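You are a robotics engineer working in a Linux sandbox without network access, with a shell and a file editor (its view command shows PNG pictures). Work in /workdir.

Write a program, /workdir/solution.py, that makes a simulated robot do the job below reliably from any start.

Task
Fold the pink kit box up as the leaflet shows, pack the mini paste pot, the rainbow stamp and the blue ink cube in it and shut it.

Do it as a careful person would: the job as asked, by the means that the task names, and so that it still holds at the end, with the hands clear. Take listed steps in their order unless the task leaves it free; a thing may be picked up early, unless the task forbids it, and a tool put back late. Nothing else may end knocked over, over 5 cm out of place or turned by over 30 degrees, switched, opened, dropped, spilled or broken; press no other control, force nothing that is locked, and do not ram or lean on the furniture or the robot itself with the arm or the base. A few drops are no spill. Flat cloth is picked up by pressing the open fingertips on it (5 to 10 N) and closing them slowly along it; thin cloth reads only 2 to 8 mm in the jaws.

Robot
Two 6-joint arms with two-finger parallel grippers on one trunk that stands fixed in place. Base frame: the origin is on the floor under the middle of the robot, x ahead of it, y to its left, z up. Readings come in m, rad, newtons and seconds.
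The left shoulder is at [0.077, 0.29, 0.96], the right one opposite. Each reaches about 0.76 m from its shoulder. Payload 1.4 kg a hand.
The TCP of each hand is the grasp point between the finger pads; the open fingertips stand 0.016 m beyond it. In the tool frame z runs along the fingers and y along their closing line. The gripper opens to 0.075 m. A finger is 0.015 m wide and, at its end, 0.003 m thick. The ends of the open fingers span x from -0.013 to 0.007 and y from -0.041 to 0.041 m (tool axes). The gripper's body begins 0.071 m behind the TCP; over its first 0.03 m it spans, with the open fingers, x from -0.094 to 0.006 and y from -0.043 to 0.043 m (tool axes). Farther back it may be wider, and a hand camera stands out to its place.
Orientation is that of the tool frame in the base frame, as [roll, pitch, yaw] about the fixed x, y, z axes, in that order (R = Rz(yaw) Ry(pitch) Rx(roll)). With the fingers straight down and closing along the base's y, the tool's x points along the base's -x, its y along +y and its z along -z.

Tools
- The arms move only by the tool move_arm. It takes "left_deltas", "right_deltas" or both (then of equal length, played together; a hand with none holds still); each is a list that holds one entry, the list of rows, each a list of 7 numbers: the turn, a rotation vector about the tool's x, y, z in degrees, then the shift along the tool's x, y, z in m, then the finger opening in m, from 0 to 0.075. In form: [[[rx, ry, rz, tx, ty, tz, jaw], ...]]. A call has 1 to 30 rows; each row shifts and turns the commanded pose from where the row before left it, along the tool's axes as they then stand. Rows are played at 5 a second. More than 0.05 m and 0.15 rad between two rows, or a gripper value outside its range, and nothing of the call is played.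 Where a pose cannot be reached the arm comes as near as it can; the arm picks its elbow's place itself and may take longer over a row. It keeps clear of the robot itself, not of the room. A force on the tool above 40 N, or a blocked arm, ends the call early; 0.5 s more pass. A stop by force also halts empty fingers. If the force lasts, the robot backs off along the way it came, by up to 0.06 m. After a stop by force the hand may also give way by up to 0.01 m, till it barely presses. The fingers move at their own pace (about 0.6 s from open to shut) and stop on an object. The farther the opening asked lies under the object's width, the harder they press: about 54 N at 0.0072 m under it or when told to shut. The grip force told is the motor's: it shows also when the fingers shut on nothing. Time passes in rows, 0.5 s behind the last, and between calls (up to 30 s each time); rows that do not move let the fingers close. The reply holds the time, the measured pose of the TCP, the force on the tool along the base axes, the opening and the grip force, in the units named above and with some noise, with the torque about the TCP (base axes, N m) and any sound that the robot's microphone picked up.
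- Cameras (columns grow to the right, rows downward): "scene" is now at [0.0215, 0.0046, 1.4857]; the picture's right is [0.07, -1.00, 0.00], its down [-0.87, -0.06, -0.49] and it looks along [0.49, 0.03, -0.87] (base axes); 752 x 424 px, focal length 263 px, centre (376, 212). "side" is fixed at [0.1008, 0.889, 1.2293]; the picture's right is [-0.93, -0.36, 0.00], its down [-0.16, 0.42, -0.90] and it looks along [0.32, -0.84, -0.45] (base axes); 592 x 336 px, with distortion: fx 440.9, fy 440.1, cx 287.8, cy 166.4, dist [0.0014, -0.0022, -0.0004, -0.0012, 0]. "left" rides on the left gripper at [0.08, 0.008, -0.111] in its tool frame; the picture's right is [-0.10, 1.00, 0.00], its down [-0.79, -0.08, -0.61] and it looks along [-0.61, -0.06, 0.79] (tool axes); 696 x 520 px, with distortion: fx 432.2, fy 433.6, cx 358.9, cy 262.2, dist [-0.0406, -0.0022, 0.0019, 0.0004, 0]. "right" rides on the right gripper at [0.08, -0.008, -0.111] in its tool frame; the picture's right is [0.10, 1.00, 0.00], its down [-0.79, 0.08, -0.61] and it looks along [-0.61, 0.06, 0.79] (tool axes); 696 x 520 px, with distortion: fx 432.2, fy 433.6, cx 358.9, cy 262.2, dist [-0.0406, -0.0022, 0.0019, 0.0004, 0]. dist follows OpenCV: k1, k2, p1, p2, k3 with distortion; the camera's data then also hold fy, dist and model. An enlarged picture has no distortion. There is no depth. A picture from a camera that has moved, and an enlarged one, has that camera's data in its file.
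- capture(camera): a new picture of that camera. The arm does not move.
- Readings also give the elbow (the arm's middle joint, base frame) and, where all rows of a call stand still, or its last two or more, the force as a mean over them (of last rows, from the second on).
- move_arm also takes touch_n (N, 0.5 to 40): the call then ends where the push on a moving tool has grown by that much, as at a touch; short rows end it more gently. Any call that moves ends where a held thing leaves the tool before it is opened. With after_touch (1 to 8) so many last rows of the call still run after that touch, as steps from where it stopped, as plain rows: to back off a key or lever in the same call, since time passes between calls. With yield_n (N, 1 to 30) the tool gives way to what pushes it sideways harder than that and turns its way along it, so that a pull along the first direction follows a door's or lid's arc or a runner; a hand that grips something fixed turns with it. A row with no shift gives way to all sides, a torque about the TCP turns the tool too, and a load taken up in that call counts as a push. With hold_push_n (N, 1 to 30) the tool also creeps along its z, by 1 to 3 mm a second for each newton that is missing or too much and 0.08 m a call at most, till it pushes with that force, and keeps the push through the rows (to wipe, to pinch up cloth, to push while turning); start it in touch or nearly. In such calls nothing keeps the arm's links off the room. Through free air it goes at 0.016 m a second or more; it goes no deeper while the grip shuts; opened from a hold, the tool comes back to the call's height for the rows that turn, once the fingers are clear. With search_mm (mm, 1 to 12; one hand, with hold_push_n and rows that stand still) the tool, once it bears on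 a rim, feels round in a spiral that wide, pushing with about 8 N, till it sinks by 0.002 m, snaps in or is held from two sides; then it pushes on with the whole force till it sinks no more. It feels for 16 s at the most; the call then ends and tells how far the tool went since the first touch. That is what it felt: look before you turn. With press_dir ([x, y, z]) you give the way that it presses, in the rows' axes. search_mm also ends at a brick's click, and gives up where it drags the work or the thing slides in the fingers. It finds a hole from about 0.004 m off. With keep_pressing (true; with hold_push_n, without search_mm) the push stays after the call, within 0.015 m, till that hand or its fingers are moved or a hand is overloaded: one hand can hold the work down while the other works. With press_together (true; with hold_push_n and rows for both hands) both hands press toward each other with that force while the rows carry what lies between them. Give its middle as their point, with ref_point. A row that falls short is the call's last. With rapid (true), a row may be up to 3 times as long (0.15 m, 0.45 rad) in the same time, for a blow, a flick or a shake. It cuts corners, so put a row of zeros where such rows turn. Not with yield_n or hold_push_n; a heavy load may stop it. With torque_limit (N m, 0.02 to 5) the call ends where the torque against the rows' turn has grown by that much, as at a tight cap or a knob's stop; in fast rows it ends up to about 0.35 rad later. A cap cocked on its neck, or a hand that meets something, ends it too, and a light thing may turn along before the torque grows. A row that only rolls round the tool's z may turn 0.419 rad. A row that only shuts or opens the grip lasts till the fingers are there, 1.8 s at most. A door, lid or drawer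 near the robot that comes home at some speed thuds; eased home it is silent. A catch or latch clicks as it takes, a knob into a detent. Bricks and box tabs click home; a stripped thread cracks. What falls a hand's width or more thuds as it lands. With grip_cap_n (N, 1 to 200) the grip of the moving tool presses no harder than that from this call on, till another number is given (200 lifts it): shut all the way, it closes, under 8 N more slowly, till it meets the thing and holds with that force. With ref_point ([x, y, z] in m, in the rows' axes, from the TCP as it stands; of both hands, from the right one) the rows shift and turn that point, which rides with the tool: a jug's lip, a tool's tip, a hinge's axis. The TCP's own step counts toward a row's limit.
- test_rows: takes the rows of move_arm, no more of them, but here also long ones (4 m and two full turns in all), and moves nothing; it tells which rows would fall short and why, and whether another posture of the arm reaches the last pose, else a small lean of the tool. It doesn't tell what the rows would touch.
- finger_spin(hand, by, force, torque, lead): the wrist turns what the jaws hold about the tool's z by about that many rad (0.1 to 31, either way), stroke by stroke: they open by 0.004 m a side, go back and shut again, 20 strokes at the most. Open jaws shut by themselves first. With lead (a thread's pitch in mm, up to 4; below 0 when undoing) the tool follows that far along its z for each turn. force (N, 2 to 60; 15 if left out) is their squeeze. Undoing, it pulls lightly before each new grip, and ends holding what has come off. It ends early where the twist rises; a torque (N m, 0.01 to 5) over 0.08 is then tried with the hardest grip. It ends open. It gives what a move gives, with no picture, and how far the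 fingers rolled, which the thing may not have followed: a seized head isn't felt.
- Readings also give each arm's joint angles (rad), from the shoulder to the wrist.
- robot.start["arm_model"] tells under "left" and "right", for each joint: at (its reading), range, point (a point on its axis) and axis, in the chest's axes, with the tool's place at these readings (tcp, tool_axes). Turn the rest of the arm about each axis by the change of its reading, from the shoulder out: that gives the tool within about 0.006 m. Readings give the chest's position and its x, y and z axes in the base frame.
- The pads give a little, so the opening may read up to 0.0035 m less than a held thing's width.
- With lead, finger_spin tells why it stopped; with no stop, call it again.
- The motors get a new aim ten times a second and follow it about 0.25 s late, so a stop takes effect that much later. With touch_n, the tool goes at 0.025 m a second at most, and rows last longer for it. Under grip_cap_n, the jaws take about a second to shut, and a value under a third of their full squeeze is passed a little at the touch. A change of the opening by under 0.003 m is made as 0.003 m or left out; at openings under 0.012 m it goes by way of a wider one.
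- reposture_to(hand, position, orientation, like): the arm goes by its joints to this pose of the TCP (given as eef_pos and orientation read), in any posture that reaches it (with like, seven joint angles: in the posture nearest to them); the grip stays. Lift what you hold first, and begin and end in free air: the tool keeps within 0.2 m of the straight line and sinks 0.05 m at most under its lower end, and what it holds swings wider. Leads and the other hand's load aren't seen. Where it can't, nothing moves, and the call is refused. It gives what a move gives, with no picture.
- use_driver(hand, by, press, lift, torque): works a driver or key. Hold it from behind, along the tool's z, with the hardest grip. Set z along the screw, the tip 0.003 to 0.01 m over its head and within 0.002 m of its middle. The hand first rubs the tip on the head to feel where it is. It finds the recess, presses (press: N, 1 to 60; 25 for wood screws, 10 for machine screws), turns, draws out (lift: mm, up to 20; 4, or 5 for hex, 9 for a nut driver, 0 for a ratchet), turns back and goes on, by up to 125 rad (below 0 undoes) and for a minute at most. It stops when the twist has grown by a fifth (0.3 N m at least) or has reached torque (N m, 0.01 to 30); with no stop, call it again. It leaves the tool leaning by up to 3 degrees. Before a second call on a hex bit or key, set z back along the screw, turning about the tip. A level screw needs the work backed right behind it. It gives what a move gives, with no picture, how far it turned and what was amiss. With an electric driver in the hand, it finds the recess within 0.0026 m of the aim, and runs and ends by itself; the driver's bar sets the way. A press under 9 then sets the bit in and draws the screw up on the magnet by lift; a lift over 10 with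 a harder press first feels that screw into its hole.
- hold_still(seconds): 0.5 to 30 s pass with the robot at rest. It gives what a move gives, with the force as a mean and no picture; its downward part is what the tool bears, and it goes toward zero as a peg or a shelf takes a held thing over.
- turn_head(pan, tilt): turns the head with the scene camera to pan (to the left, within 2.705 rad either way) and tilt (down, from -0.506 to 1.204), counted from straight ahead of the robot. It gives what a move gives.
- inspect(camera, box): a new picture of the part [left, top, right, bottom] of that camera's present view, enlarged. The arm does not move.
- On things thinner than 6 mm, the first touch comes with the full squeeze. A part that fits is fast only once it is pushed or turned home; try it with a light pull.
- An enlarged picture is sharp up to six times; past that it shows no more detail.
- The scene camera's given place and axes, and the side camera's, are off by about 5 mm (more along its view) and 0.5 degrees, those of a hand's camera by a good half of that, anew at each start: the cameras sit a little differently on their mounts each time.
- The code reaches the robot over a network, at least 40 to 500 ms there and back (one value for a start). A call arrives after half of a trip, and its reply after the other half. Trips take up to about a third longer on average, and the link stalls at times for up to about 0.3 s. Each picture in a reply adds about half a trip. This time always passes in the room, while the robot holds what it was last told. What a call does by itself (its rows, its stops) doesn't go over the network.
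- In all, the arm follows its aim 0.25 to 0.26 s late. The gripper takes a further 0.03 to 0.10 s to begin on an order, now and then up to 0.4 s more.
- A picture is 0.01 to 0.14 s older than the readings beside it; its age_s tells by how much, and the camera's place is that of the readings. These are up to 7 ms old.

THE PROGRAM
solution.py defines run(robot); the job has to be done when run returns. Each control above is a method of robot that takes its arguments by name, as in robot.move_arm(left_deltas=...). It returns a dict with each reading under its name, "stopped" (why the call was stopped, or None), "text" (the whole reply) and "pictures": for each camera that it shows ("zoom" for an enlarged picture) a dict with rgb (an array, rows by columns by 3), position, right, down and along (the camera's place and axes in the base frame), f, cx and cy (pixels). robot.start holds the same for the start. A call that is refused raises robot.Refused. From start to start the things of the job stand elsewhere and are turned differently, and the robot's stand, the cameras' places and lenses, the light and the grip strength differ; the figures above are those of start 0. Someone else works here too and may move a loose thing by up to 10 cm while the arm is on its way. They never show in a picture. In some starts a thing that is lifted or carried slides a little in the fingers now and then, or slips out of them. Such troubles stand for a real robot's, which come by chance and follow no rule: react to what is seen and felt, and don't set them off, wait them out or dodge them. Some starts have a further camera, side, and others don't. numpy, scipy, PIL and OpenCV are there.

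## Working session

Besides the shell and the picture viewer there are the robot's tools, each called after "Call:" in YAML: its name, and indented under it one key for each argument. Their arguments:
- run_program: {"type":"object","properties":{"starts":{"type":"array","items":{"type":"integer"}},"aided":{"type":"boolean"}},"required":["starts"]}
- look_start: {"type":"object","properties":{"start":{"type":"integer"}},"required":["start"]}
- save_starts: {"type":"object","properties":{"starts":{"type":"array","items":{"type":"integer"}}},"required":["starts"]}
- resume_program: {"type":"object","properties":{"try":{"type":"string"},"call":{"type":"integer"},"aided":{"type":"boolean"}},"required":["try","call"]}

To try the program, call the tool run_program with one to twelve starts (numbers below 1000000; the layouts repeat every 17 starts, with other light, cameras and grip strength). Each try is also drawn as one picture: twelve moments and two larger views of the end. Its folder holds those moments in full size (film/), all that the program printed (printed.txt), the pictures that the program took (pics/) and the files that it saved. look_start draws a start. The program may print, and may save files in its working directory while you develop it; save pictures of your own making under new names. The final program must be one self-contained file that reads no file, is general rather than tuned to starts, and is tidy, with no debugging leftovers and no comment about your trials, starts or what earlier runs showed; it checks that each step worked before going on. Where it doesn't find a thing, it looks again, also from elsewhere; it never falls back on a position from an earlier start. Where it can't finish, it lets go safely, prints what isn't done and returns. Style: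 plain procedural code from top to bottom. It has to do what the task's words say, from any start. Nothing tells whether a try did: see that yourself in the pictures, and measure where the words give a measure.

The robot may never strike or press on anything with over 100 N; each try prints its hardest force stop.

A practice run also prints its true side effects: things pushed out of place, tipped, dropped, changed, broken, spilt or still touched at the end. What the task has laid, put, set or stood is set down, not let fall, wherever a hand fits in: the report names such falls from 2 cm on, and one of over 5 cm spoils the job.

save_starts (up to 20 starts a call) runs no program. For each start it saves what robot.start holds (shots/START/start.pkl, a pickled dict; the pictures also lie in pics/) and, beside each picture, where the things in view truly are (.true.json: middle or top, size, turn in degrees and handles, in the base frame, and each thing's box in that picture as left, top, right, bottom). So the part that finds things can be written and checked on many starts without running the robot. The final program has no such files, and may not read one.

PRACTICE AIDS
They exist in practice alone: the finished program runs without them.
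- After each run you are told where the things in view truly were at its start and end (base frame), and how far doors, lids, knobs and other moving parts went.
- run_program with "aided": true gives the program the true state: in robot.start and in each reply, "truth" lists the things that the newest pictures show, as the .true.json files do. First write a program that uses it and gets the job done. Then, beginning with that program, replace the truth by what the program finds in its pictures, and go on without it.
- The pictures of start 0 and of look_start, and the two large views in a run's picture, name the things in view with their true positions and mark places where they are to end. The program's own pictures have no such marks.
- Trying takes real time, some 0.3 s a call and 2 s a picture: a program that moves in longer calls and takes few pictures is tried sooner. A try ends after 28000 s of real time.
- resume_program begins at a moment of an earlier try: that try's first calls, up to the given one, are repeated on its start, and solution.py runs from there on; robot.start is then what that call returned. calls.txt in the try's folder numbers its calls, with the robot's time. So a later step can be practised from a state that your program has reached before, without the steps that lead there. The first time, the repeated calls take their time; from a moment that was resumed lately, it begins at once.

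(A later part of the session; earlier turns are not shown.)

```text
truly, at the start (base frame, m): pink kit box middle [0.432, 0.108, 0.739], turned 0.0 degrees; mini paste pot middle [0.266, -0.178, 0.749], turned -130.0 degrees; pink kit box inside top [0.432, 0.11, 0.74], turned 0.0 degrees; rainbow stamp middle [0.534, -0.234, 0.749], turned 17.0 degrees; blue ink cube middle [0.327, -0.089, 0.748], turned 0.0 degrees; pink kit box left side middle [0.325, 0.108, 0.739], turned to -0.0 degrees (shut 90.0, open 0.0); pink kit box left front ear middle [0.325, -0.004, 0.739], turned to -0.0 degrees (shut 90.0, open 0.0); pink kit box left back ear middle [0.324, 0.218, 0.739], turned to 0.0 degrees (shut 90.0, open 0.0); pink kit box inner wall middle [0.432, -0.059, 0.739], turned to -0.0 degrees (shut 90.0, open 0.0); pink kit box front wall middle [0.432, -0.002, 0.739], turned to -0.0 degrees (shut 90.0, open 0.0); pink kit box wall top middle [0.432, -0.031, 0.739], turned to -0.0 degrees (shut 90.0, open 0.0); black project board middle [0.437, 0.12, 0.734], turned -90.0 degrees; pink kit box back wall middle [0.431, 0.219, 0.739], turned to -0.0 degrees (shut 90.0, open 0.0); pink kit box left lid wing middle [0.332, 0.329, 0.739], turned to 0.0 degrees (shut 90.0, open 0.0); pink kit box right side middle [0.539, 0.109, 0.739], turned to -0.0 degrees (shut 90.0, open 0.0); pink kit box right front ear middle [0.539, -0.002, 0.739], turned to -0.0 degrees (shut 90.0, open 0.0)
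truly, at the end (base frame, m): pink kit box middle [0.379, 0.03, 0.739], turned 5.0 degrees; mini paste pot middle [0.34, 0.06, 0.754], turned 145.0 degrees; pink kit box inside top [0.379, 0.032, 0.74], turned 5.0 degrees; rainbow stamp middle [0.344, -0.003, 0.751], turned 5.0 degrees; blue ink cube middle [0.417, 0.004, 0.75], turned 4.0 degrees; pink kit box wall top middle [0.387, -0.052, 0.791], turned to 88.1 degrees (shut 90.0, open 0.0); pink kit box left front ear middle [0.335, -0.056, 0.765], turned to 89.6 degrees (shut 90.0, open 0.0); pink kit box front wall middle [0.387, -0.054, 0.765], turned to 89.5 degrees (shut 90.0, open 0.0); pink kit box inner wall middle [0.386, -0.049, 0.766], turned to 91.1 degrees (shut 90.0, open 0.0); pink kit box lid flap middle [0.386, -0.046, 0.763], turned to 86.0 degrees (shut 90.0, open 0.0); pink kit box right front ear middle [0.438, -0.047, 0.765], turned to 89.6 degrees (shut 90.0, open 0.0); red ribbon reel middle [0.55, -0.37, 0.739], turned -90.0 degrees; pink kit box left side middle [0.299, 0.023, 0.765], turned to 89.9 degrees (shut 90.0, open 0.0); pink kit box left lid wing middle [0.303, 0.026, 0.767], turned to 92.8 degrees (shut 90.0, open 0.0); pink kit box lid middle [0.379, 0.036, 0.788], turned to 93.9 degrees (shut 90.0, open 0.0); pink kit box left back ear middle [0.319, 0.108, 0.765], turned to 89.5 degrees (shut 90.0, open 0.0)
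truly, parts that move: pink kit box left side turns from 90 (shut) to 0 (open) degrees: -0 at the start, -0 to 143.7 on the way, 89.9 at the end; pink kit box left front ear turns from 90 (shut) to 0 (open) degrees: -0 at the start, -6.4 to 156.6 on the way, 89.6 at the end; pink kit box left back ear turns from 90 (shut) to 0 (open) degrees: 0 at the start, -6.9 to 150.2 on the way, 89.5 at the end; pink kit box inner wall turns from 90 (shut) to 0 (open) degrees: -0 at the start, -0 to 107.7 on the way, 91.1 at the end; pink kit box front wall turns from 90 (shut) to 0 (open) degrees: -0 at the start, -0 to 90.6 on the way, 89.5 at the end; pink kit box wall top turns from 90 (shut) to 0 (open) degrees: -0 at the start, -0 to 102.3 on the way, 88.1 at the end; pink kit box back wall turns from 90 (shut) to 0 (open) degrees: -0 at the start, -3.5 to 90.5 on the way, 90.5 at the end; pink kit box left lid wing turns from 90 (shut) to 0 (open) degrees: 0 at the start, -0.2 to 160.5 on the way, 92.8 at the end

start 3066: the program ran to its end; ended at 1479 s after 736 calls; force stops 0; side effects: none; picture: runs/073_start3066/film.png
truly, at the start (base frame, m): pink kit box middle [0.474, 0.143, 0.739], turned 0.0 degrees; mini paste pot middle [0.476, -0.184, 0.752], turned -13.0 degrees; pink kit box inside top [0.474, 0.144, 0.74], turned 0.0 degrees; rainbow stamp middle [0.497, -0.093, 0.749], turned 71.0 degrees; blue ink cube middle [0.606, -0.19, 0.748], turned 113.0 degrees; pink kit box left front ear middle [0.366, 0.033, 0.739], turned to -0.0 degrees (shut 90.0, open 0.0); pink kit box left side middle [0.366, 0.144, 0.739], turned to -0.0 degrees (shut 90.0, open 0.0); pink kit box front wall middle [0.473, 0.032, 0.739], turned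 to -0.0 degrees (shut 90.0, open 0.0); pink kit box wall top middle [0.472, 0.004, 0.739], turned to -0.0 degrees (shut 90.0, open 0.0); black project board middle [0.479, 0.154, 0.734], turned -90.0 degrees; pink kit box left back ear middle [0.368, 0.254, 0.739], turned to 0.0 degrees (shut 90.0, open 0.0); pink kit box inner wall middle [0.472, -0.024, 0.739], turned to -0.0 degrees (shut 90.0, open 0.0); pink kit box back wall middle [0.474, 0.254, 0.739], turned to -0.0 degrees (shut 90.0, open 0.0); pink kit box right front ear middle [0.579, 0.031, 0.739], turned to -0.0 degrees (shut 90.0, open 0.0); pink kit box right side middle [0.581, 0.142, 0.739], turned to -0.0 degrees (shut 90.0, open 0.0); pink kit box left lid wing middle [0.377, 0.365, 0.739], turned to 0.0 degrees (shut 90.0, open 0.0)
truly, at the end (base frame, m): pink kit box middle [0.376, 0.028, 0.739], turned 6.0 degrees; mini paste pot middle [0.34, 0.06, 0.754], turned -97.0 degrees; pink kit box inside top [0.376, 0.03, 0.74], turned 6.0 degrees; rainbow stamp middle [0.351, -0.004, 0.751], turned 6.0 degrees; blue ink cube middle [0.415, 0.004, 0.75], turned 96.0 degrees; pink kit box wall top middle [0.384, -0.054, 0.791], turned to 82.9 degrees (shut 90.0, open 0.0); pink kit box left front ear middle [0.333, -0.059, 0.765], turned to 89.6 degrees (shut 90.0, open 0.0); pink kit box front wall middle [0.385, -0.056, 0.765], turned to 89.5 degrees (shut 90.0, open 0.0); pink kit box inner wall middle [0.384, -0.051, 0.766], turned to 96.3 degrees (shut 90.0, open 0.0); pink kit box lid flap middle [0.384, -0.048, 0.763], turned to 86.0 degrees (shut 90.0, open 0.0); pink kit box right front ear middle [0.436, -0.049, 0.765], turned to 89.6 degrees (shut 90.0, open 0.0); pink kit box left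 side middle [0.296, 0.02, 0.765], turned to 90.3 degrees (shut 90.0, open 0.0); pink kit box left lid wing middle [0.3, 0.023, 0.767], turned to 93.1 degrees (shut 90.0, open 0.0); pink kit box lid middle [0.376, 0.034, 0.788], turned to 94.0 degrees (shut 90.0, open 0.0); red ribbon reel middle [0.6, -0.37, 0.739], turned -90.0 degrees; pink kit box left back ear middle [0.315, 0.105, 0.765], turned to 90.9 degrees (shut 90.0, open 0.0)
truly, parts that move: pink kit box left front ear turns from 90 (shut) to 0 (open) degrees: -0 at the start, -7.7 to 159.2 on the way, 89.6 at the end; pink kit box left side turns from 90 (shut) to 0 (open) degrees: -0 at the start, -0 to 144.4 on the way, 90.3 at the end; pink kit box front wall turns from 90 (shut) to 0 (open) degrees: -0 at the start, -0 to 90.8 on the way, 89.5 at the end; pink kit box wall top turns from 90 (shut) to 0 (open) degrees: -0 at the start, -0 to 89.9 on the way, 82.9 at the end; pink kit box left back ear turns from 90 (shut) to 0 (open) degrees: 0 at the start, -8 to 170 on the way, 90.9 at the end; pink kit box inner wall turns from 90 (shut) to 0 (open) degrees: -0 at the start, -0 to 108.1 on the way, 96.3 at the end; pink kit box back wall turns from 90 (shut) to 0 (open) degrees: -0 at the start, -2.6 to 90.6 on the way, 90.6 at the end; pink kit box right front ear turns from 90 (shut) to 0 (open) degrees: -0 at the start, -7.3 to 151.7 on the way, 89.6 at the end

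start 3067: the program ran to its end; ended at 1219 s after 657 calls; force stops 1, the hardest at 116 N; side effects: none; picture: runs/073_start3067/film.png
truly, at the start (base frame, m): pink kit box middle [0.363, 0.152, 0.739], turned -4.0 degrees; mini paste pot middle [0.282, -0.278, 0.752], turned -75.0 degrees; pink kit box inside top [0.363, 0.153, 0.74], turned -4.0 degrees; rainbow stamp middle [0.345, -0.205, 0.749], turned 107.0 degrees; blue ink cube middle [0.22, -0.165, 0.745], turned -40.0 degrees; pink kit box left front ear middle [0.249, 0.048, 0.739], turned to -0.0 degrees (shut 90.0, open 0.0); pink kit box inner wall middle [0.352, -0.015, 0.739], turned to 0.0 degrees (shut 90.0, open 0.0); pink kit box front wall middle [0.356, 0.042, 0.739], turned to -0.0 degrees (shut 90.0, open 0.0); pink kit box left side middle [0.257, 0.16, 0.739], turned to -0.0 degrees (shut 90.0, open 0.0); pink kit box wall top middle [0.354, 0.013, 0.739], turned to 0.0 degrees (shut 90.0, open 0.0); black project board middle [0.385, 0.106, 0.734], turned -89.0 degrees; red ribbon reel middle [0.5, -0.37, 0.739], turned -90.0 degrees; pink kit box right front ear middle [0.462, 0.033, 0.739], turned to -0.0 degrees (shut 90.0, open 0.0); pink kit box left back ear middle [0.265, 0.269, 0.739], turned to 0.0 degrees (shut 90.0, open 0.0); pink kit box right side middle [0.47, 0.145, 0.739], turned to -0.0 degrees (shut 90.0, open 0.0); pink kit box back wall middle [0.371, 0.263, 0.739], turned to -0.0 degrees (shut 90.0, open 0.0)
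truly, at the end (base frame, m): pink kit box middle [0.377, 0.068, 0.74], turned 30.0 degrees; mini paste pot middle [0.282, -0.278, 0.752], turned -75.0 degrees; pink kit box inside top [0.377, 0.069, 0.741], turned 30.0 degrees; rainbow stamp middle [0.345, -0.205, 0.749], turned 107.0 degrees; blue ink cube middle [0.219, -0.165, 0.745], turned -40.0 degrees; pink kit box lid flap middle [0.217, 0.345, 0.739], turned to 1.2 degrees (shut 90.0, open 0.0); pink kit box right lid wing middle [0.352, 0.309, 0.739], turned to 0.0 degrees (shut 90.0, open 0.0); pink kit box lid middle [0.269, 0.256, 0.739], turned to 1.3 degrees (shut 90.0, open 0.0); pink kit box left lid wing middle [0.183, 0.211, 0.745], turned to 17.6 degrees (shut 90.0, open 0.0); red ribbon reel middle [0.5, -0.37, 0.739], turned -90.0 degrees; pink kit box left front ear middle [0.373, -0.03, 0.765], turned to 89.6 degrees (shut 90.0, open 0.0); pink kit box wall top middle [0.419, -0.004, 0.791], turned to 92.8 degrees (shut 90.0, open 0.0); pink kit box right back ear middle [0.381, 0.168, 0.766], turned to 85.0 degrees (shut 90.0, open 0.0); pink kit box back wall middle [0.322, 0.164, 0.74], turned to -1.7 degrees (shut 90.0, open 0.0); pink kit box front wall middle [0.42, -0.006, 0.765], turned to 89.5 degrees (shut 90.0, open 0.0); pink kit box inner wall middle [0.417, -0.002, 0.765], turned to 86.4 degrees (shut 90.0, open 0.0)
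truly, parts that move: pink kit box left front ear turns from 90 (shut) to 0 (open) degrees: -0 at the start, -6.5 to 160.1 on the way, 89.6 at the end; pink kit box inner wall turns from 90 (shut) to 0 (open) degrees: 0 at the start, 0 to 105.8 on the way, 86.4 at the end; pink kit box front wall turns from 90 (shut) to 0 (open) degrees: -0 at the start, -0.1 to 90.8 on the way, 89.5 at the end; pink kit box left side turns from 90 (shut) to 0 (open) degrees: -0 at the start, -4.7 to 143.7 on the way, 89.5 at the end; pink kit box wall top turns from 90 (shut) to 0 (open) degrees: 0 at the start, 0 to 95.5 on the way, 92.8 at the end; pink kit box right front ear turns from 90 (shut) to 0 (open) degrees: -0 at the start, -6.5 to 148.6 on the way, 89.6 at the end; pink kit box left back ear turns from 90 (shut) to 0 (open) degrees: 0 at the start, -6.8 to 150.5 on the way, 87.3 at the end; pink kit box right side turns from 90 (shut) to 0 (open) degrees: -0 at the start, -0 to 143.7 on the way, 89.6 at the end
Trouble: stopped in row 4 (right hand): the force on the tool passed its limit at 116 N (the readings are from after the stop); the commanded pose is now the measured one
Trouble: could not roll and lock the front wall
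Not done: roll and lock the front wall; set the right back ear square; set the left back ear square; fold the right lid wing; fold the left lid wing; fold the flap; pack the pot, the stamp and the cube; shut the lid

start 3068: the program ran to its end; ended at 1438 s after 771 calls; force stops 0; side effects: none; picture: runs/073_start3068/film.png
truly, at the start (base frame, m): pink kit box middle [0.353, 0.126, 0.739], turned 2.0 degrees; mini paste pot middle [0.311, -0.266, 0.752], turned -171.0 degrees; pink kit box inside top [0.353, 0.127, 0.74], turned 2.0 degrees; rainbow stamp middle [0.412, -0.153, 0.749], turned 85.0 degrees; blue ink cube middle [0.52, -0.101, 0.748], turned -49.0 degrees; black project board middle [0.38, 0.102, 0.734], turned -89.0 degrees; pink kit box left side middle [0.246, 0.122, 0.739], turned to -0.0 degrees (shut 90.0, open 0.0); pink kit box front wall middle [0.357, 0.015, 0.739], turned to -0.0 degrees (shut 90.0, open 0.0); pink kit box left front ear middle [0.25, 0.011, 0.739], turned to -0.0 degrees (shut 90.0, open 0.0); pink kit box wall top middle [0.357, -0.013, 0.739], turned to -0.0 degrees (shut 90.0, open 0.0); pink kit box back wall middle [0.35, 0.236, 0.739], turned to -0.0 degrees (shut 90.0, open 0.0); pink kit box right side middle [0.46, 0.129, 0.739], turned to -0.0 degrees (shut 90.0, open 0.0); pink kit box inner wall middle [0.358, -0.041, 0.739], turned to 0.0 degrees (shut 90.0, open 0.0); pink kit box left back ear middle [0.243, 0.232, 0.739], turned to 0.0 degrees (shut 90.0, open 0.0); pink kit box right front ear middle [0.463, 0.017, 0.739], turned to -0.0 degrees (shut 90.0, open 0.0); pink kit box right back ear middle [0.457, 0.239, 0.739], turned to 0.0 degrees (shut 90.0, open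 0.0)
truly, at the end (base frame, m): pink kit box middle [0.385, 0.031, 0.739], turned 4.0 degrees; mini paste pot middle [0.346, 0.064, 0.754], turned 102.0 degrees; pink kit box inside top [0.384, 0.032, 0.74], turned 4.0 degrees; rainbow stamp middle [0.353, -0.001, 0.751], turned 4.0 degrees; blue ink cube middle [0.42, 0.007, 0.75], turned -176.0 degrees; pink kit box wall top middle [0.391, -0.051, 0.791], turned to 86.8 degrees (shut 90.0, open 0.0); pink kit box left front ear middle [0.339, -0.055, 0.765], turned to 89.6 degrees (shut 90.0, open 0.0); pink kit box front wall middle [0.391, -0.054, 0.765], turned to 89.5 degrees (shut 90.0, open 0.0); pink kit box inner wall middle [0.391, -0.048, 0.766], turned to 92.4 degrees (shut 90.0, open 0.0); pink kit box lid flap middle [0.39, -0.045, 0.763], turned to 86.1 degrees (shut 90.0, open 0.0); red ribbon reel middle [0.5, -0.37, 0.739], turned -90.0 degrees; pink kit box right front ear middle [0.443, -0.047, 0.765], turned to 89.6 degrees (shut 90.0, open 0.0); pink kit box left side middle [0.304, 0.025, 0.765], turned to 89.5 degrees (shut 90.0, open 0.0); pink kit box left lid wing middle [0.308, 0.027, 0.767], turned to 92.1 degrees (shut 90.0, open 0.0); pink kit box lid middle [0.384, 0.036, 0.788], turned to 93.9 degrees (shut 90.0, open 0.0); shut purple tin middle [0.5, 0.63, 0.74], turned -78.0 degrees
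truly, parts that move: pink kit box left side turns from 90 (shut) to 0 (open) degrees: -0 at the start, -3.7 to 144.1 on the way, 89.5 at the end; pink kit box front wall turns from 90 (shut) to 0 (open) degrees: -0 at the start, -0.1 to 90.6 on the way, 89.5 at the end; pink kit box left front ear turns from 90 (shut) to 0 (open) degrees: -0 at the start, -7 to 157 on the way, 89.6 at the end; pink kit box wall top turns from 90 (shut) to 0 (open) degrees: -0 at the start, -0 to 99 on the way, 86.8 at the end; pink kit box back wall turns from 90 (shut) to 0 (open) degrees: -0 at the start, -6.8 to 90.5 on the way, 90.5 at the end; pink kit box right side turns from 90 (shut) to 0 (open) degrees: -0 at the start, -0 to 144.7 on the way, 89.5 at the end; pink kit box inner wall turns from 90 (shut) to 0 (open) degrees: 0 at the start, 0 to 108.2 on the way, 92.4 at the end; pink kit box left back ear turns from 90 (shut) to 0 (open) degrees: 0 at the start, -7.3 to 153.7 on the way, 90 at the end
Trouble: the left hand cannot reach so far
Trouble: the inner wall has not rolled over

start 3069: the program ran to its end; ended at 1182 s after 636 calls; force stops 0; side effects: none; picture: runs/073_start3069/film.png
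truly, at the start (base frame, m): pink kit box middle [0.376, 0.114, 0.739], turned -3.0 degrees; mini paste pot middle [0.548, -0.171, 0.749], turned 123.0 degrees; pink kit box inside top [0.376, 0.115, 0.74], turned -3.0 degrees; rainbow stamp middle [0.556, -0.242, 0.745], turned -72.0 degrees; blue ink cube middle [0.275, -0.291, 0.748], turned 90.0 degrees; pink kit box left side middle [0.269, 0.119, 0.739], turned to -0.0 degrees (shut 90.0, open 0.0); black project board middle [0.37, 0.075, 0.734], turned -88.0 degrees; pink kit box front wall middle [0.37, 0.003, 0.739], turned to -0.0 degrees (shut 90.0, open 0.0); pink kit box left front ear middle [0.263, 0.008, 0.739], turned to -0.0 degrees (shut 90.0, open 0.0); pink kit box wall top middle [0.369, -0.025, 0.739], turned to 0.0 degrees (shut 90.0, open 0.0); pink kit box back wall middle [0.382, 0.224, 0.739], turned to -0.0 degrees (shut 90.0, open 0.0); pink kit box left back ear middle [0.275, 0.229, 0.739], turned to 0.0 degrees (shut 90.0, open 0.0); pink kit box inner wall middle [0.367, -0.053, 0.739], turned to 0.0 degrees (shut 90.0, open 0.0); pink kit box right side middle [0.483, 0.108, 0.739], turned to -0.0 degrees (shut 90.0, open 0.0); pink kit box right front ear middle [0.477, -0.003, 0.739], turned to -0.0 degrees (shut 90.0, open 0.0); pink kit box right back ear middle [0.488, 0.218, 0.739], turned to 0.0 degrees (shut 90.0, open 0.0)
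truly, at the end (base frame, m): pink kit box middle [0.378, 0.029, 0.739], turned 5.0 degrees; mini paste pot middle [0.349, 0.001, 0.754], turned 40.0 degrees; pink kit box inside top [0.378, 0.03, 0.74], turned 5.0 degrees; rainbow stamp middle [0.413, 0.003, 0.751], turned -87.0 degrees; blue ink cube middle [0.344, 0.061, 0.75], turned 5.0 degrees; pink kit box wall top middle [0.385, -0.053, 0.791], turned to 87.6 degrees (shut 90.0, open 0.0); pink kit box left front ear middle [0.333, -0.057, 0.765], turned to 89.6 degrees (shut 90.0, open 0.0); pink kit box front wall middle [0.385, -0.056, 0.765], turned to 89.5 degrees (shut 90.0, open 0.0); pink kit box inner wall middle [0.384, -0.051, 0.766], turned to 91.6 degrees (shut 90.0, open 0.0); pink kit box lid flap middle [0.384, -0.047, 0.763], turned to 85.6 degrees (shut 90.0, open 0.0); pink kit box right front ear middle [0.436, -0.049, 0.765], turned to 89.6 degrees (shut 90.0, open 0.0); red ribbon reel middle [0.5, -0.42, 0.739], turned -90.0 degrees; shut purple tin middle [0.5, 0.58, 0.74], turned -78.0 degrees; pink kit box left side middle [0.297, 0.022, 0.765], turned to 90.2 degrees (shut 90.0, open 0.0); pink kit box left lid wing middle [0.301, 0.025, 0.767], turned to 92.8 degrees (shut 90.0, open 0.0); pink kit box lid middle [0.377, 0.034, 0.788], turned to 94.3 degrees (shut 90.0, open 0.0)
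truly, parts that move: pink kit box left side turns from 90 (shut) to 0 (open) degrees: -0 at the start, -5.6 to 144 on the way, 90.2 at the end; pink kit box front wall turns from 90 (shut) to 0 (open) degrees: -0 at the start, -0.1 to 90.7 on the way, 89.5 at the end; pink kit box left front ear turns from 90 (shut) to 0 (open) degrees: -0 at the start, -6.9 to 156.2 on the way, 89.6 at the end; pink kit box wall top turns from 90 (shut) to 0 (open) degrees: 0 at the start, 0 to 100.5 on the way, 87.6 at the end; pink kit box back wall turns from 90 (shut) to 0 (open) degrees: -0 at the start, -19 to 90.5 on the way, 90.5 at the end; pink kit box left back ear turns from 90 (shut) to 0 (open) degrees: 0 at the start, -7.3 to 149.3 on the way, 90 at the end; pink kit box inner wall turns from 90 (shut) to 0 (open) degrees: 0 at the start, 0 to 108.2 on the way, 91.6 at the end; pink kit box right side turns from 90 (shut) to 0 (open) degrees: -0 at the start, -0 to 145 on the way, 89.7 at the end
Trouble: the left hand cannot reach so far
```

```bash
cd /workdir; ls runs/073_start3067 | head; tail -30 runs/073_start3067/calls.txt | cut -c1-260; cat runs/073_start3067/printed.txt; ls runs/073_start3067/pics | tail -12; cat v.sh
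```

```text
calls.txt
film
film.png
pics
printed.txt
solution.py
628 1179.3 s move_arm
629 1180.2 s move_arm
630 1181.3 s move_arm
631 1182.3 s move_arm
632 1183.7 s move_arm
633 1185.2 s move_arm
634 1186.9 s hold_still
635 1188.3 s move_arm
636 1189.4 s move_arm
637 1190.4 s move_arm
638 1191.3 s move_arm
639 1192.3 s move_arm
640 1193.4 s move_arm
641 1194.3 s move_arm
642 1195.3 s move_arm
643 1196.4 s move_arm
644 1197.8 s move_arm
645 1199.4 s move_arm
646 1201.1 s hold_still
647 1202.5 s move_arm
648 1203.6 s move_arm
649 1204.8 s move_arm
650 1205.9 s move_arm
651 1207.1 s move_arm
652 1209.7 s move_arm
653 1213.3 s move_arm
654 1218.2 s move_arm
655 1218.4 s inspect
656 1218.8 s capture
657 1219.2 s capture
Trouble: stopped in row 4 (right hand): the force on the tool passed its limit at 116 N (the readings are from after the stop); the commanded pose is now the measured one
Trouble: could not roll and lock the front wall
Not done: roll and lock the front wall; set the right back ear square; set the left back ear square; fold the right lid wing; fold the left lid wing; fold the flap; pack the pot, the stamp and the cube; shut the lid
643_left.json
643_left.png
656_zoom.json
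656_zoom.png
657_right.json
657_right.png
709_zoom.json
709_zoom.png
710_left.json
710_left.png
711_right.json
711_right.png
#!/bin/bash
# v.sh run pattern cols scale [last n]
python3 - "$@" <<'P'
import sys,glob,re; sys.path.insert(0,'/workdir/dev')
import cam
a=sys.argv; run=sorted(glob.glob('/workdir/runs/'+a[1]+'*'))[-1]
fs=[f for f in sorted(glob.glob(run+'/pics/*.png')) if re.search(a[2],f.split('/')[-1]) and '/000_' not in f]
if len(a)>5: fs=eval('fs['+a[5]+']')
print(len(fs)); cam.montage(fs,'/tmp/a.png',int(a[3]),float(a[4]))
P
```

```bash
cd /workdir/dev; cat core.py ctl.py
```

```text
import numpy as np, cv2
from scipy.optimize import least_squares
from scipy.spatial import KDTree
from scipy.spatial.distance import cdist
from scipy.spatial.transform import Rotation
H = ('left', 'right')
S = {}
X, Y, Z = np.eye(3)
DOWN = np.diag([-1., 1, -1])
class Trouble(Exception):
    """A step did not go as it should."""
# ---- poses (all of these take one or many) ---------------------------------------------
inv = np.linalg.inv
def unit(v):
    return v / np.maximum(1e-9, np.linalg.norm(v, axis=-1, keepdims=True))
def dot(a, b):
    """Scalar products along the last axis, which is kept."""
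    return (a * b).sum(-1, keepdims=True)
def grid(*axes):
    """All combinations of the given values, as one flat array for each."""
    return [a.ravel() for a in np.meshgrid(*[np.array(a, float) for a in axes])]
def turns(axis, deg):
    """Rotation matrices about one axis."""
    K = np.cross(np.eye(3), unit(np.array(axis, float))); t = np.radians(deg)[..., None, None]
    return np.eye(3) + np.sin(t) * K + (1 - np.cos(t)) * (K @ K)
def poses(R, p, at=(0, 0, 0)):
    """Poses with the rotations R whose own point `at` lies on p."""
    p = p - (R @ np.array(at, float)[..., None])[..., 0]; G = np.zeros(p.shape[:-1] + (4, 4))
    G[..., :3, :3] = R; G[..., :3, 3] = p; G[..., 3, 3] = 1
    return G
def tf(M, P):
    """Points under a pose."""
    P = np.asarray(P, float)
    return M[..., :3, :3] @ P + M[..., :3, 3] if P.ndim == 1 else P @ np.swapaxes(M[..., :3, :3], -1, -2) + M[..., None, :3, 3]
def rv(M):
    """Rotation vectors of poses."""
    return Rotation.from_matrix(M[..., :3, :3]).as_rotvec()
def Rv(v):
    """Rotation matrices of rotation vectors."""
    return Rotation.from_rotvec(v).as_matrix()
def nudge(x):
    """Poses from rotation vectors and shifts."""
    return poses(Rv(x[..., :3]), x[..., 3:6])
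def moved(G, d):
    return poses(G[..., :3, :3], G[..., :3, 3] + d)
def backed(G, d):
    """Poses of a tool drawn back along its fingers."""
    return moved(G, -d * G[..., :3, 2])
def between(A, B, t, at=(0, 0, 0)):
    """The pose a share t of the way from A to B, on which the point `at` goes straight."""
    return poses(A[:3, :3] @ Rv(rv(inv(A) @ B) * t), tf(A, at) * (1 - t) + tf(B, at) * t, at)
def apart(A, B, at=(0, 0, 0)):
    """How far two poses differ: metres and degrees."""
    return np.linalg.norm(tf(A, at) - tf(B, at)), np.degrees(np.linalg.norm(rv(inv(A) @ B)))
def nearest(P, Q):
    """How far each of the points P is from the nearest of Q."""
    return KDTree(Q).query(P)[0]
def piecemeal(function, items, *arguments):
    """Work through a long array a part at a time."""
    return np.concatenate([function(items[i:i + 1000], *arguments) for i in range(0, len(items), 1000)])
# ---- the arms' kinematics ------------------------------------------------------------------
JOINTS = [0, 1, 3, 4, 5, 6]
TIP = np.array([0.001, 0, 0.016])
WRIST = np.array([-0.044, 0, -0.166])
def make_arm(start, h):
    """An arm's record, from the model that the robot tells."""
    m = start['arm_model'][h]; chest = np.array(start['chest position'])
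    a = dict(at=np.array(m['at'])[JOINTS], range=np.array(m['range'])[JOINTS], point=np.array(m['point'])[JOINTS] + chest, axis=unit(np.array(m['axis'])[JOINTS]),
             tool=poses(Rv(rv(np.array(m['tool_axes']).T)), m['tcp'] + chest), screw=np.zeros((6, 4, 4)), error=np.zeros(18))
    a['screw'][:, :3, :3] = np.cross(np.eye(3), a['axis'][:, None]); a['screw'][:, :3, 3] = np.cross(a['point'], a['axis'])
    angles, _, axes = arm_angles(a, a['tool']); a['sign'] = np.sign(dot(axes, a['axis'])[:, 0]); a['zero'] = a['at'] - a['sign'] * angles
    a['safe'] = a['range'] + np.outer([0, 0, 0, 0, 1, 0], [0.15, -0.15]); a['safe'][2, 0] = a['zero'][2] + 0.3
    return a
def chain(a, q):
    """The tool's pose for the joint angles q, a point on each joint's axis, and the axes."""
    t = (np.asarray(q) - a['at'])[..., None, None]; M = np.eye(4) + np.sin(t) * a['screw'] + (1 - np.cos(t)) * (a['screw'] @ a['screw'])
    for i in range(1, 6): M[..., i, :, :] = M[..., i - 1, :, :] @ M[..., i, :, :]
    return M[..., 5, :, :] @ a['tool'], np.einsum('...ij,...j', M[..., :3, :3], a['point']) + M[..., :3, 3], np.einsum('...ij,...j', M[..., :3, :3], a['axis'])
def fk(a, q):
    return chain(a, q)[0]
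def ik(a, G, q):
    """Joint angles near q that put the tool at G."""
    for _ in range(30):
        M, P, A = chain(a, q); e = np.r_[G[:3, 3] - M[:3, 3], 0.2 * rv(G @ inv(M))]
        if np.linalg.norm(e) < 2e-5: break
        J = np.c_[np.cross(A, M[:3, 3] - P), 0.2 * A].T; d = np.linalg.solve(J.T @ J + 1e-5 * np.eye(6), J.T @ e)
        q = q + d * min(1, 0.5 / np.abs(d).max())
    return q
def arm_angles(a, G):
    """Plain geometric angles that put the tool at the poses G, the arm's joint centres, and its axes."""
    W = tf(G, WRIST); x, z = G[..., :3, 0], G[..., :3, 2]; base = a['point'][0]
    psi = np.arctan2(W[..., 1] - base[1], W[..., 0] - base[0]); u = np.stack([np.cos(psi), np.sin(psi), 0 * psi], -1); n = np.cross(Z, u)
    pitch = np.arctan2((z * u).sum(-1), z[..., 2]) % (2 * np.pi) - np.pi / 2
    e = np.cos(pitch)[..., None] * u - np.sin(pitch)[..., None] * Z; across = np.cross(e, n)
    shoulder = np.r_[base[:2], a['point'][1][2]] + 0.02 * u; J4 = W - 0.0742 * e; d = J4 - shoulder
    L1, L2 = np.linalg.norm(np.diff(a['point'][1:4], axis=0), axis=1); D = np.linalg.norm(d, axis=-1); dip = np.arctan2(-d[..., 2], (d * u).sum(-1))
    upper = dip - np.arccos(np.clip((L1 ** 2 + D ** 2 - L2 ** 2) / (2 * L1 * D), -1, 1)); lower = dip + np.arccos(np.clip((L2 ** 2 + D ** 2 - L1 ** 2) / (2 * L2 * D), -1, 1))
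    elbow = shoulder + L1 * (np.cos(upper)[..., None] * u - np.sin(upper)[..., None] * Z)
    angles = np.stack([psi, upper, lower - upper, pitch - lower, np.arcsin(np.clip((z * n).sum(-1), -1, 1)), np.arctan2((x * np.cross(z, across)).sum(-1), (x * across).sum(-1))], -1)
    return angles, np.stack([shoulder, elbow, J4, J4 + 0.05 * across, W + 0.05 * across, W], -2), np.stack([Z + 0 * u, n, n, n, across, z], -2)
def misread(a, q, error=None):
    """How far the joints truly stand from the readings q: by an offset each, and as if the arm's foot were a little displaced."""
    error = a['error'] if error is None else error; _, P, A = chain(a, q)
    J = np.swapaxes(np.concatenate([A, np.cross(A, a['point'][0] - P)], -1), -1, -2)
    d = np.linalg.solve(J + 1e-9 * np.eye(6), np.broadcast_to(error[6:12, None], J.shape[:-1] + (1,)))[..., 0]
    return error[:6] + d * 0.15 / np.maximum(0.15, np.abs(d).max(-1, keepdims=True))
def as_read(a, q, rounds=6):
    """The readings at which the joints truly stand at q."""
    read = q - a['error'][:6]
    for _ in range(rounds): read = q - misread(a, read)
    return read
def margin(a, q, limits='range'):
    """How far the joints stay from their limits, both truly and by their readings."""
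    inside = lambda q: np.minimum(q - a[limits][:, 0], a[limits][:, 1] - q).min(-1); room = np.array(inside(q)); k = room > 0
    room[k] = np.minimum(room[k], inside(as_read(a, q[k], 1)))
    return room
def postures(h, G):
    """Joint angles for poses of a hand."""
    a = S['arm'][h]; middle = a['range'].mean(1)
    return (a['sign'] * arm_angles(a, G)[0] + a['zero'] - middle + np.pi) % (2 * np.pi) - np.pi + middle
def room(h, G):
    """How far a hand's joints stay from their limits at the poses G."""
    return margin(S['arm'][h], postures(h, G), 'safe')
def other(h):
    return 'left' if h == 'right' else 'right'
# ---- driving the soft arms ---------------------------------------------------------------
BAND = np.radians([0.28, 1.0, 0.75, 0.6, 0.5, 0.45])  # how far friction keeps each joint from its command
PLAY = np.radians([0.11, 0.06, 0.03, 0.04, 0.06, 0.03])
FLEX = np.radians([0, 0.045, 0.03, 0.25, 0.4, 0])
STIFF = np.array([75, 75, 75, 11, 10, 8.])
def sag(a, q):
    """How far the links hang from their motors under their own weight."""
    M, P, A = chain(a, q); middles = np.array([*(P[1:4] + P[2:5]) / 2, P[5], tf(M, [-0.04, 0, -0.09])]); weights = np.array([14.4, 9.6, 4.6, 3.9, 6.9])
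    torque = np.array([0] + [np.cross(weights[j - 1:] @ (middles[j - 1:] - P[j]), -Z) @ A[j] for j in range(1, 6)])
    return FLEX * torque + np.radians([0, 0, 0, 0.1, 0.07, 0.1]) * np.tanh(torque / 0.08)
def setup(robot):
    """Start the record of what is known."""
    S.update(robot=robot, arm={h: make_arm(robot.start, h) for h in H}, held={}, things={}, lie=dict.fromkeys(SIZES, 0), missing=set(SIZES), lost=set(), aloft=set(), dazzled=set(), carrying=False, seen=dict(FLAT), heard='', locked=False, again=0)
    S['balance'] = {c: white_balance(robot.start['pictures'][c]['rgb']) for c in ('scene', *H)}; take(robot.start, H)
    for h, a in S['arm'].items(): a.update(up=BAND + PLAY, down=-BAND - PLAY, jaw=min(0.075, gap(h)), mount=inv(read_pose(robot.start, h)) @ camera_pose(robot.start['pictures'][h]))
def read_pose(reply, h):
    return poses(Rotation.from_euler('xyz', reply[h + '_orientation']).as_matrix(), np.array(reply[h + '_eef_pos']))
def take(reply, stopped=()):
    """Take in a reply's readings; the hands that were stopped are now told to stay where they are."""
    S['r'] = reply
    for h, a in S['arm'].items():
        a['read'] = ik(a, read_pose(reply, h), np.array(reply[h + '_joint angles'])[JOINTS])
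        if h in stopped: a['sent'] = a['read']
        q = a['read'] + misread(a, a['read']); a['cmd'] = a['sent'] + misread(a, a['sent']); a['sag'] = sag(a, q)
        a['give'] = a['sag'] - PLAY * np.clip(2 * (a['cmd'] - q) / BAND, -1, 1); a['q'] = q + a['give']
        if h in stopped: a.update(aim=a['q'], push=np.zeros(3))
def call(control, **arguments):
    """Use one of the robot's controls, and note the sounds in its reply."""
    try: reply = getattr(S['robot'], control)(**arguments)
    except S['robot'].Refused as refusal: raise Trouble(refusal)
    S['heard'] += ' '.join(line for line in reply['text'].split('\n') if 'heard' in line); logcall(control, reply)
    return reply
def attempt(action, *arguments):
    """Do something that may fail; says whether it went well."""
    try: action(*arguments)
    except (Trouble, ValueError, LookupError) as trouble: print('Trouble:', trouble); note(*[t.name for t in traceback.extract_tb(trouble.__traceback__)][1:]); return False
    return True
def dwell(seconds):
    take(call('hold_still', seconds=seconds))
def here(h):
    """Where a hand truly is."""
    return fk(S['arm'][h], S['arm'][h]['q'])
def aim(h):
    """Where a hand is meant to be."""
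    return fk(S['arm'][h], S['arm'][h]['aim'])
def miss(h):
    """How far a hand's fingertip is from where it is meant to be."""
    return tf(here(h), TIP) - tf(aim(h), TIP)
def lag(a):
    """How far each joint trails its command."""
    return a['cmd'] + a['sag'] - a['q']
def gap(h):
    return S['r'][h + '_finger_gap']
def shortened(rows):
    """The rows with others put between them wherever a step would be too long."""
    ways = {h: np.vstack([np.r_[S['arm'][h]['sent'], 0], r]) for h, r in rows.items()}; cuts = 1
    for h, r in ways.items():
        G = fk(S['arm'][h], r[:, :6]); D = inv(G[:-1]) @ G[1:]
        cuts = np.maximum(cuts, np.maximum(np.linalg.norm(D[:, :3, 3], axis=1) / 0.045, np.linalg.norm(rv(D), axis=1) / 0.135).astype(int) + 1)
    return {h: np.array([np.r_[q, b[6]] for a, b, n in zip(r, r[1:], cuts) for q in np.linspace(a[:6], b[:6], n + 1)[1:]]) for h, r in ways.items()}
def play(rows, **options):
    """Play rows of six joint readings and an opening for each hand; go on where the robot stops because a grip has emptied."""
    while len(next(iter(rows.values()))):
        rows = shortened(rows); deltas = {}
        for h, r in rows.items():
            a = S['arm'][h]; G = fk(a, np.vstack([a['sent'], r[:30, :6]])); D = inv(G[:-1]) @ G[1:]
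            deltas[h + '_deltas'] = [np.c_[np.degrees(rv(D)), D[:, :3, 3], np.clip(r[:30, 6], 0, 0.075)].tolist()]
        try: reply = call('move_arm', **deltas, **options)
        except Trouble:
            for h in rows: S['arm'][h]['aim'] = S['arm'][h]['q']
            raise
        why = str(reply['stopped'] or ''); short = [line for line in reply['text'].split('\n') if 'out of reach' in line]
        for h, r in rows.items(): S['arm'][h].update(sent=r[:30][-1, :6], jaw=r[:30][-1, 6])
        if 'left the tool' in why and not S['carrying']:
            idle = {h: np.r_[a['sent'], a['jaw']][None] for h, a in S['arm'].items() if h not in rows}
            for h, a in S['arm'].items(): a['sent'] = ik(a, read_pose(reply, h), a['read'])
            take(reply); rows = {h: r[int(why.split('row ')[1].split()[0]) - 1:] for h, r in rows.items()}
            if idle: play(idle)
        elif why or short: take(reply, H if why else rows); raise Trouble(why + ' '.join(short))
        else: take(reply); rows = {h: r[30:] for h, r in rows.items()}
def send(commands, **options):
    """Send lists of (joint command, opening) to the hands."""
    n = max(len(c) for c in commands.values()); rows = {}
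    for h, c in commands.items():
        a = S['arm'][h]; q, jaws = map(np.array, zip(*c, *c[-1:] * (n - len(c))))
        rows[h] = np.c_[np.clip(as_read(a, q), a['range'][:, 0] + 0.004, a['range'][:, 1] - 0.004), jaws]
    play(rows, **options)
def anchor(h):
    """Give a hand its command anew as a whole pose, should the steps sent no longer add up to it."""
    a = S['arm'][h]; G = fk(a, a['sent']); turn = Rotation.from_matrix(G[:3, :3]).as_euler('xyz'); note('ANCHOR', h, np.degrees(lag(a)).round(1))
    take(call('reposture_to', hand=h, position=G[:3, 3].tolist(), orientation=turn.tolist(), like=np.insert(a['sent'], 2, 0).tolist())); note(np.degrees(lag(a)).round(1))
def grip(h, opening, newton=None):
    """Open or shut the fingers, with the force limited to `newton` from now on."""
    send({h: [(S['arm'][h]['cmd'], opening)]}, **({} if newton is None else {'grip_cap_n': newton}))
def tip_jacobian(a, q):
    """How the fingertip moves with each joint."""
    M, P, A = chain(a, q)
    return np.cross(A, tf(M, TIP) - P).T
def lead(a, path, push):
    """Joint commands for a joint path, led by the lag from friction and by the push to be exerted (one for the end, or one for each point)."""
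    middle, half = (a['up'] + a['down']) / 2, (a['up'] - a['down']) / 2; push = np.array(push, float); out = []
    drag, last = (a['drag'], a['aim']) if a['push'].any() else (np.clip((lag(a) - middle) / half, -1, 1), a['q'])
    if push.ndim == 1: push = [a['push'] + (push - a['push']) * min(1, (k + 1) / min(3, len(path))) for k in range(len(path))]
    for q, force in zip(path, push):
        drag = np.clip(drag + (q - last) / (0.12 * half), -1, 1); last = q
        out.append(q - sag(a, q) + middle + drag * half + force @ tip_jacobian(a, q) / STIFF)
    a.update(push=np.array(force), drag=drag, aim=path[-1])
    return out
def run_joints(paths, jaws={}, push={}):
    """Follow joint paths, with these openings and pushes."""
    send({h: list(zip(lead(S['arm'][h], p, push.get(h, [0, 0, 0])), np.broadcast_to(jaws.get(h, S['arm'][h]['jaw']), len(p)))) for h, p in paths.items()})
def swing(h, stops, jaw):
    """Go through free air by way of these joint angles, and learn from it how far each joint lags."""
    a = S['arm'][h]; path = joint_path([a['aim']] + list(stops)); run_joints({h: list(path)}, {h: jaw})
    if (np.abs(lag(a)) > 1.6 * BAND + 0.01).any() and not S['arm'][other(h)]['push'].any(): attempt(anchor, h)
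    d = path[-1] - path[max(0, len(path) - 3)]; e = np.clip(lag(a), -2.5 * BAND, 2.5 * BAND)
    a['up'] = a['up'] + 0.25 * (e - a['up']) * (d > BAND); a['down'] = a['down'] + 0.25 * (e - a['down']) * (d < -BAND)
    short = np.maximum(0, BAND - (a['up'] - a['down'])) / 2; a['up'] = a['up'] + short; a['down'] = a['down'] - short
def joint_path(stops, step=0.08):
    """Joint angles in small steps through the stops, with a pause at each."""
    return np.vstack([np.vstack([np.linspace(a, b, int(np.abs(b - a).max() / step) + 2)[1:], b]) for a, b in zip(stops[:-1], stops[1:])])[:-1]
def line(step=0.01, turn=5, jaws={}, push={}, **ways):
    """Straight moves of the fingertips through poses; both hands keep in step from pose to pose."""
    ways = {h: [aim(h)] + (w if isinstance(w, list) else [w]) for h, w in ways.items()}
    n = max(len(w) for w in ways.values()); ways = {h: w + w[-1:] * (n - len(w)) for h, w in ways.items()}
    cuts = [max(1, *[int(np.ceil(max(np.array(apart(w[k - 1], w[k], TIP)) / [step, turn]) - 1e-6)) for w in ways.values()]) for k in range(1, n)]; paths = {}
    for h, w in ways.items():
        a = S['arm'][h]; G = np.array([between(w[k], w[k + 1], i / cut, TIP) for k, cut in enumerate(cuts) for i in range(1, cut + 1)]); path = [a['aim']]
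        for g in G: path.append(ik(a, g, path[-1]))
        paths[h] = np.array(path[1:])
        if np.abs(fk(a, paths[h]) - G).max() > 0.003 or margin(a, paths[h]).min() < min(0, margin(a, a['aim']) - 0.005): raise Trouble('the %s hand cannot reach so far' % h)
    run_joints(paths, jaws, push)
FEW_JOINTS = [[0], [1], [2], [3], [4], [0, 1], [0, 2], [0, 3], [1, 4], [2, 4], [3, 4], [1, 2], [1, 3], [2, 3], [0, 1, 2], [0, 1, 3], [0, 2, 3], [1, 2, 4], [1, 3, 4], [2, 3, 4]]
def settle(h, within=0.0008):
    """Bring the fingertip onto its aim, moving as few joints as will do."""
    a = S['arm'][h]
    for _ in range(6):
        if np.linalg.norm(miss(h)) < within: break
        J = tip_jacobian(a, a['q']); e = a['aim'] - a['q']; tries = []
        for k in FEW_JOINTS:
            d = np.zeros(6); d[k] = np.linalg.solve(J[:, k].T @ J[:, k] + 0.0009 * np.eye(len(k)), 0.0009 * e[k] - miss(h) @ J[:, k])
            tries.append((np.sum((J @ d + miss(h)) ** 2) + 0.0009 * np.sum((d - e) ** 2) + np.sum((0.14 * BAND[k] * J[:, k]) ** 2), d))
        d = min(tries, key=lambda t: t[0])[1]; now = lag(a)
        send({h: [(a['q'] - a['sag'] + d + np.select([d > 0, d < 0], [np.maximum(now, 0.9 * a['up']), np.minimum(now, 0.9 * a['down'])], 0.6 * now), a['jaw'])]})
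```

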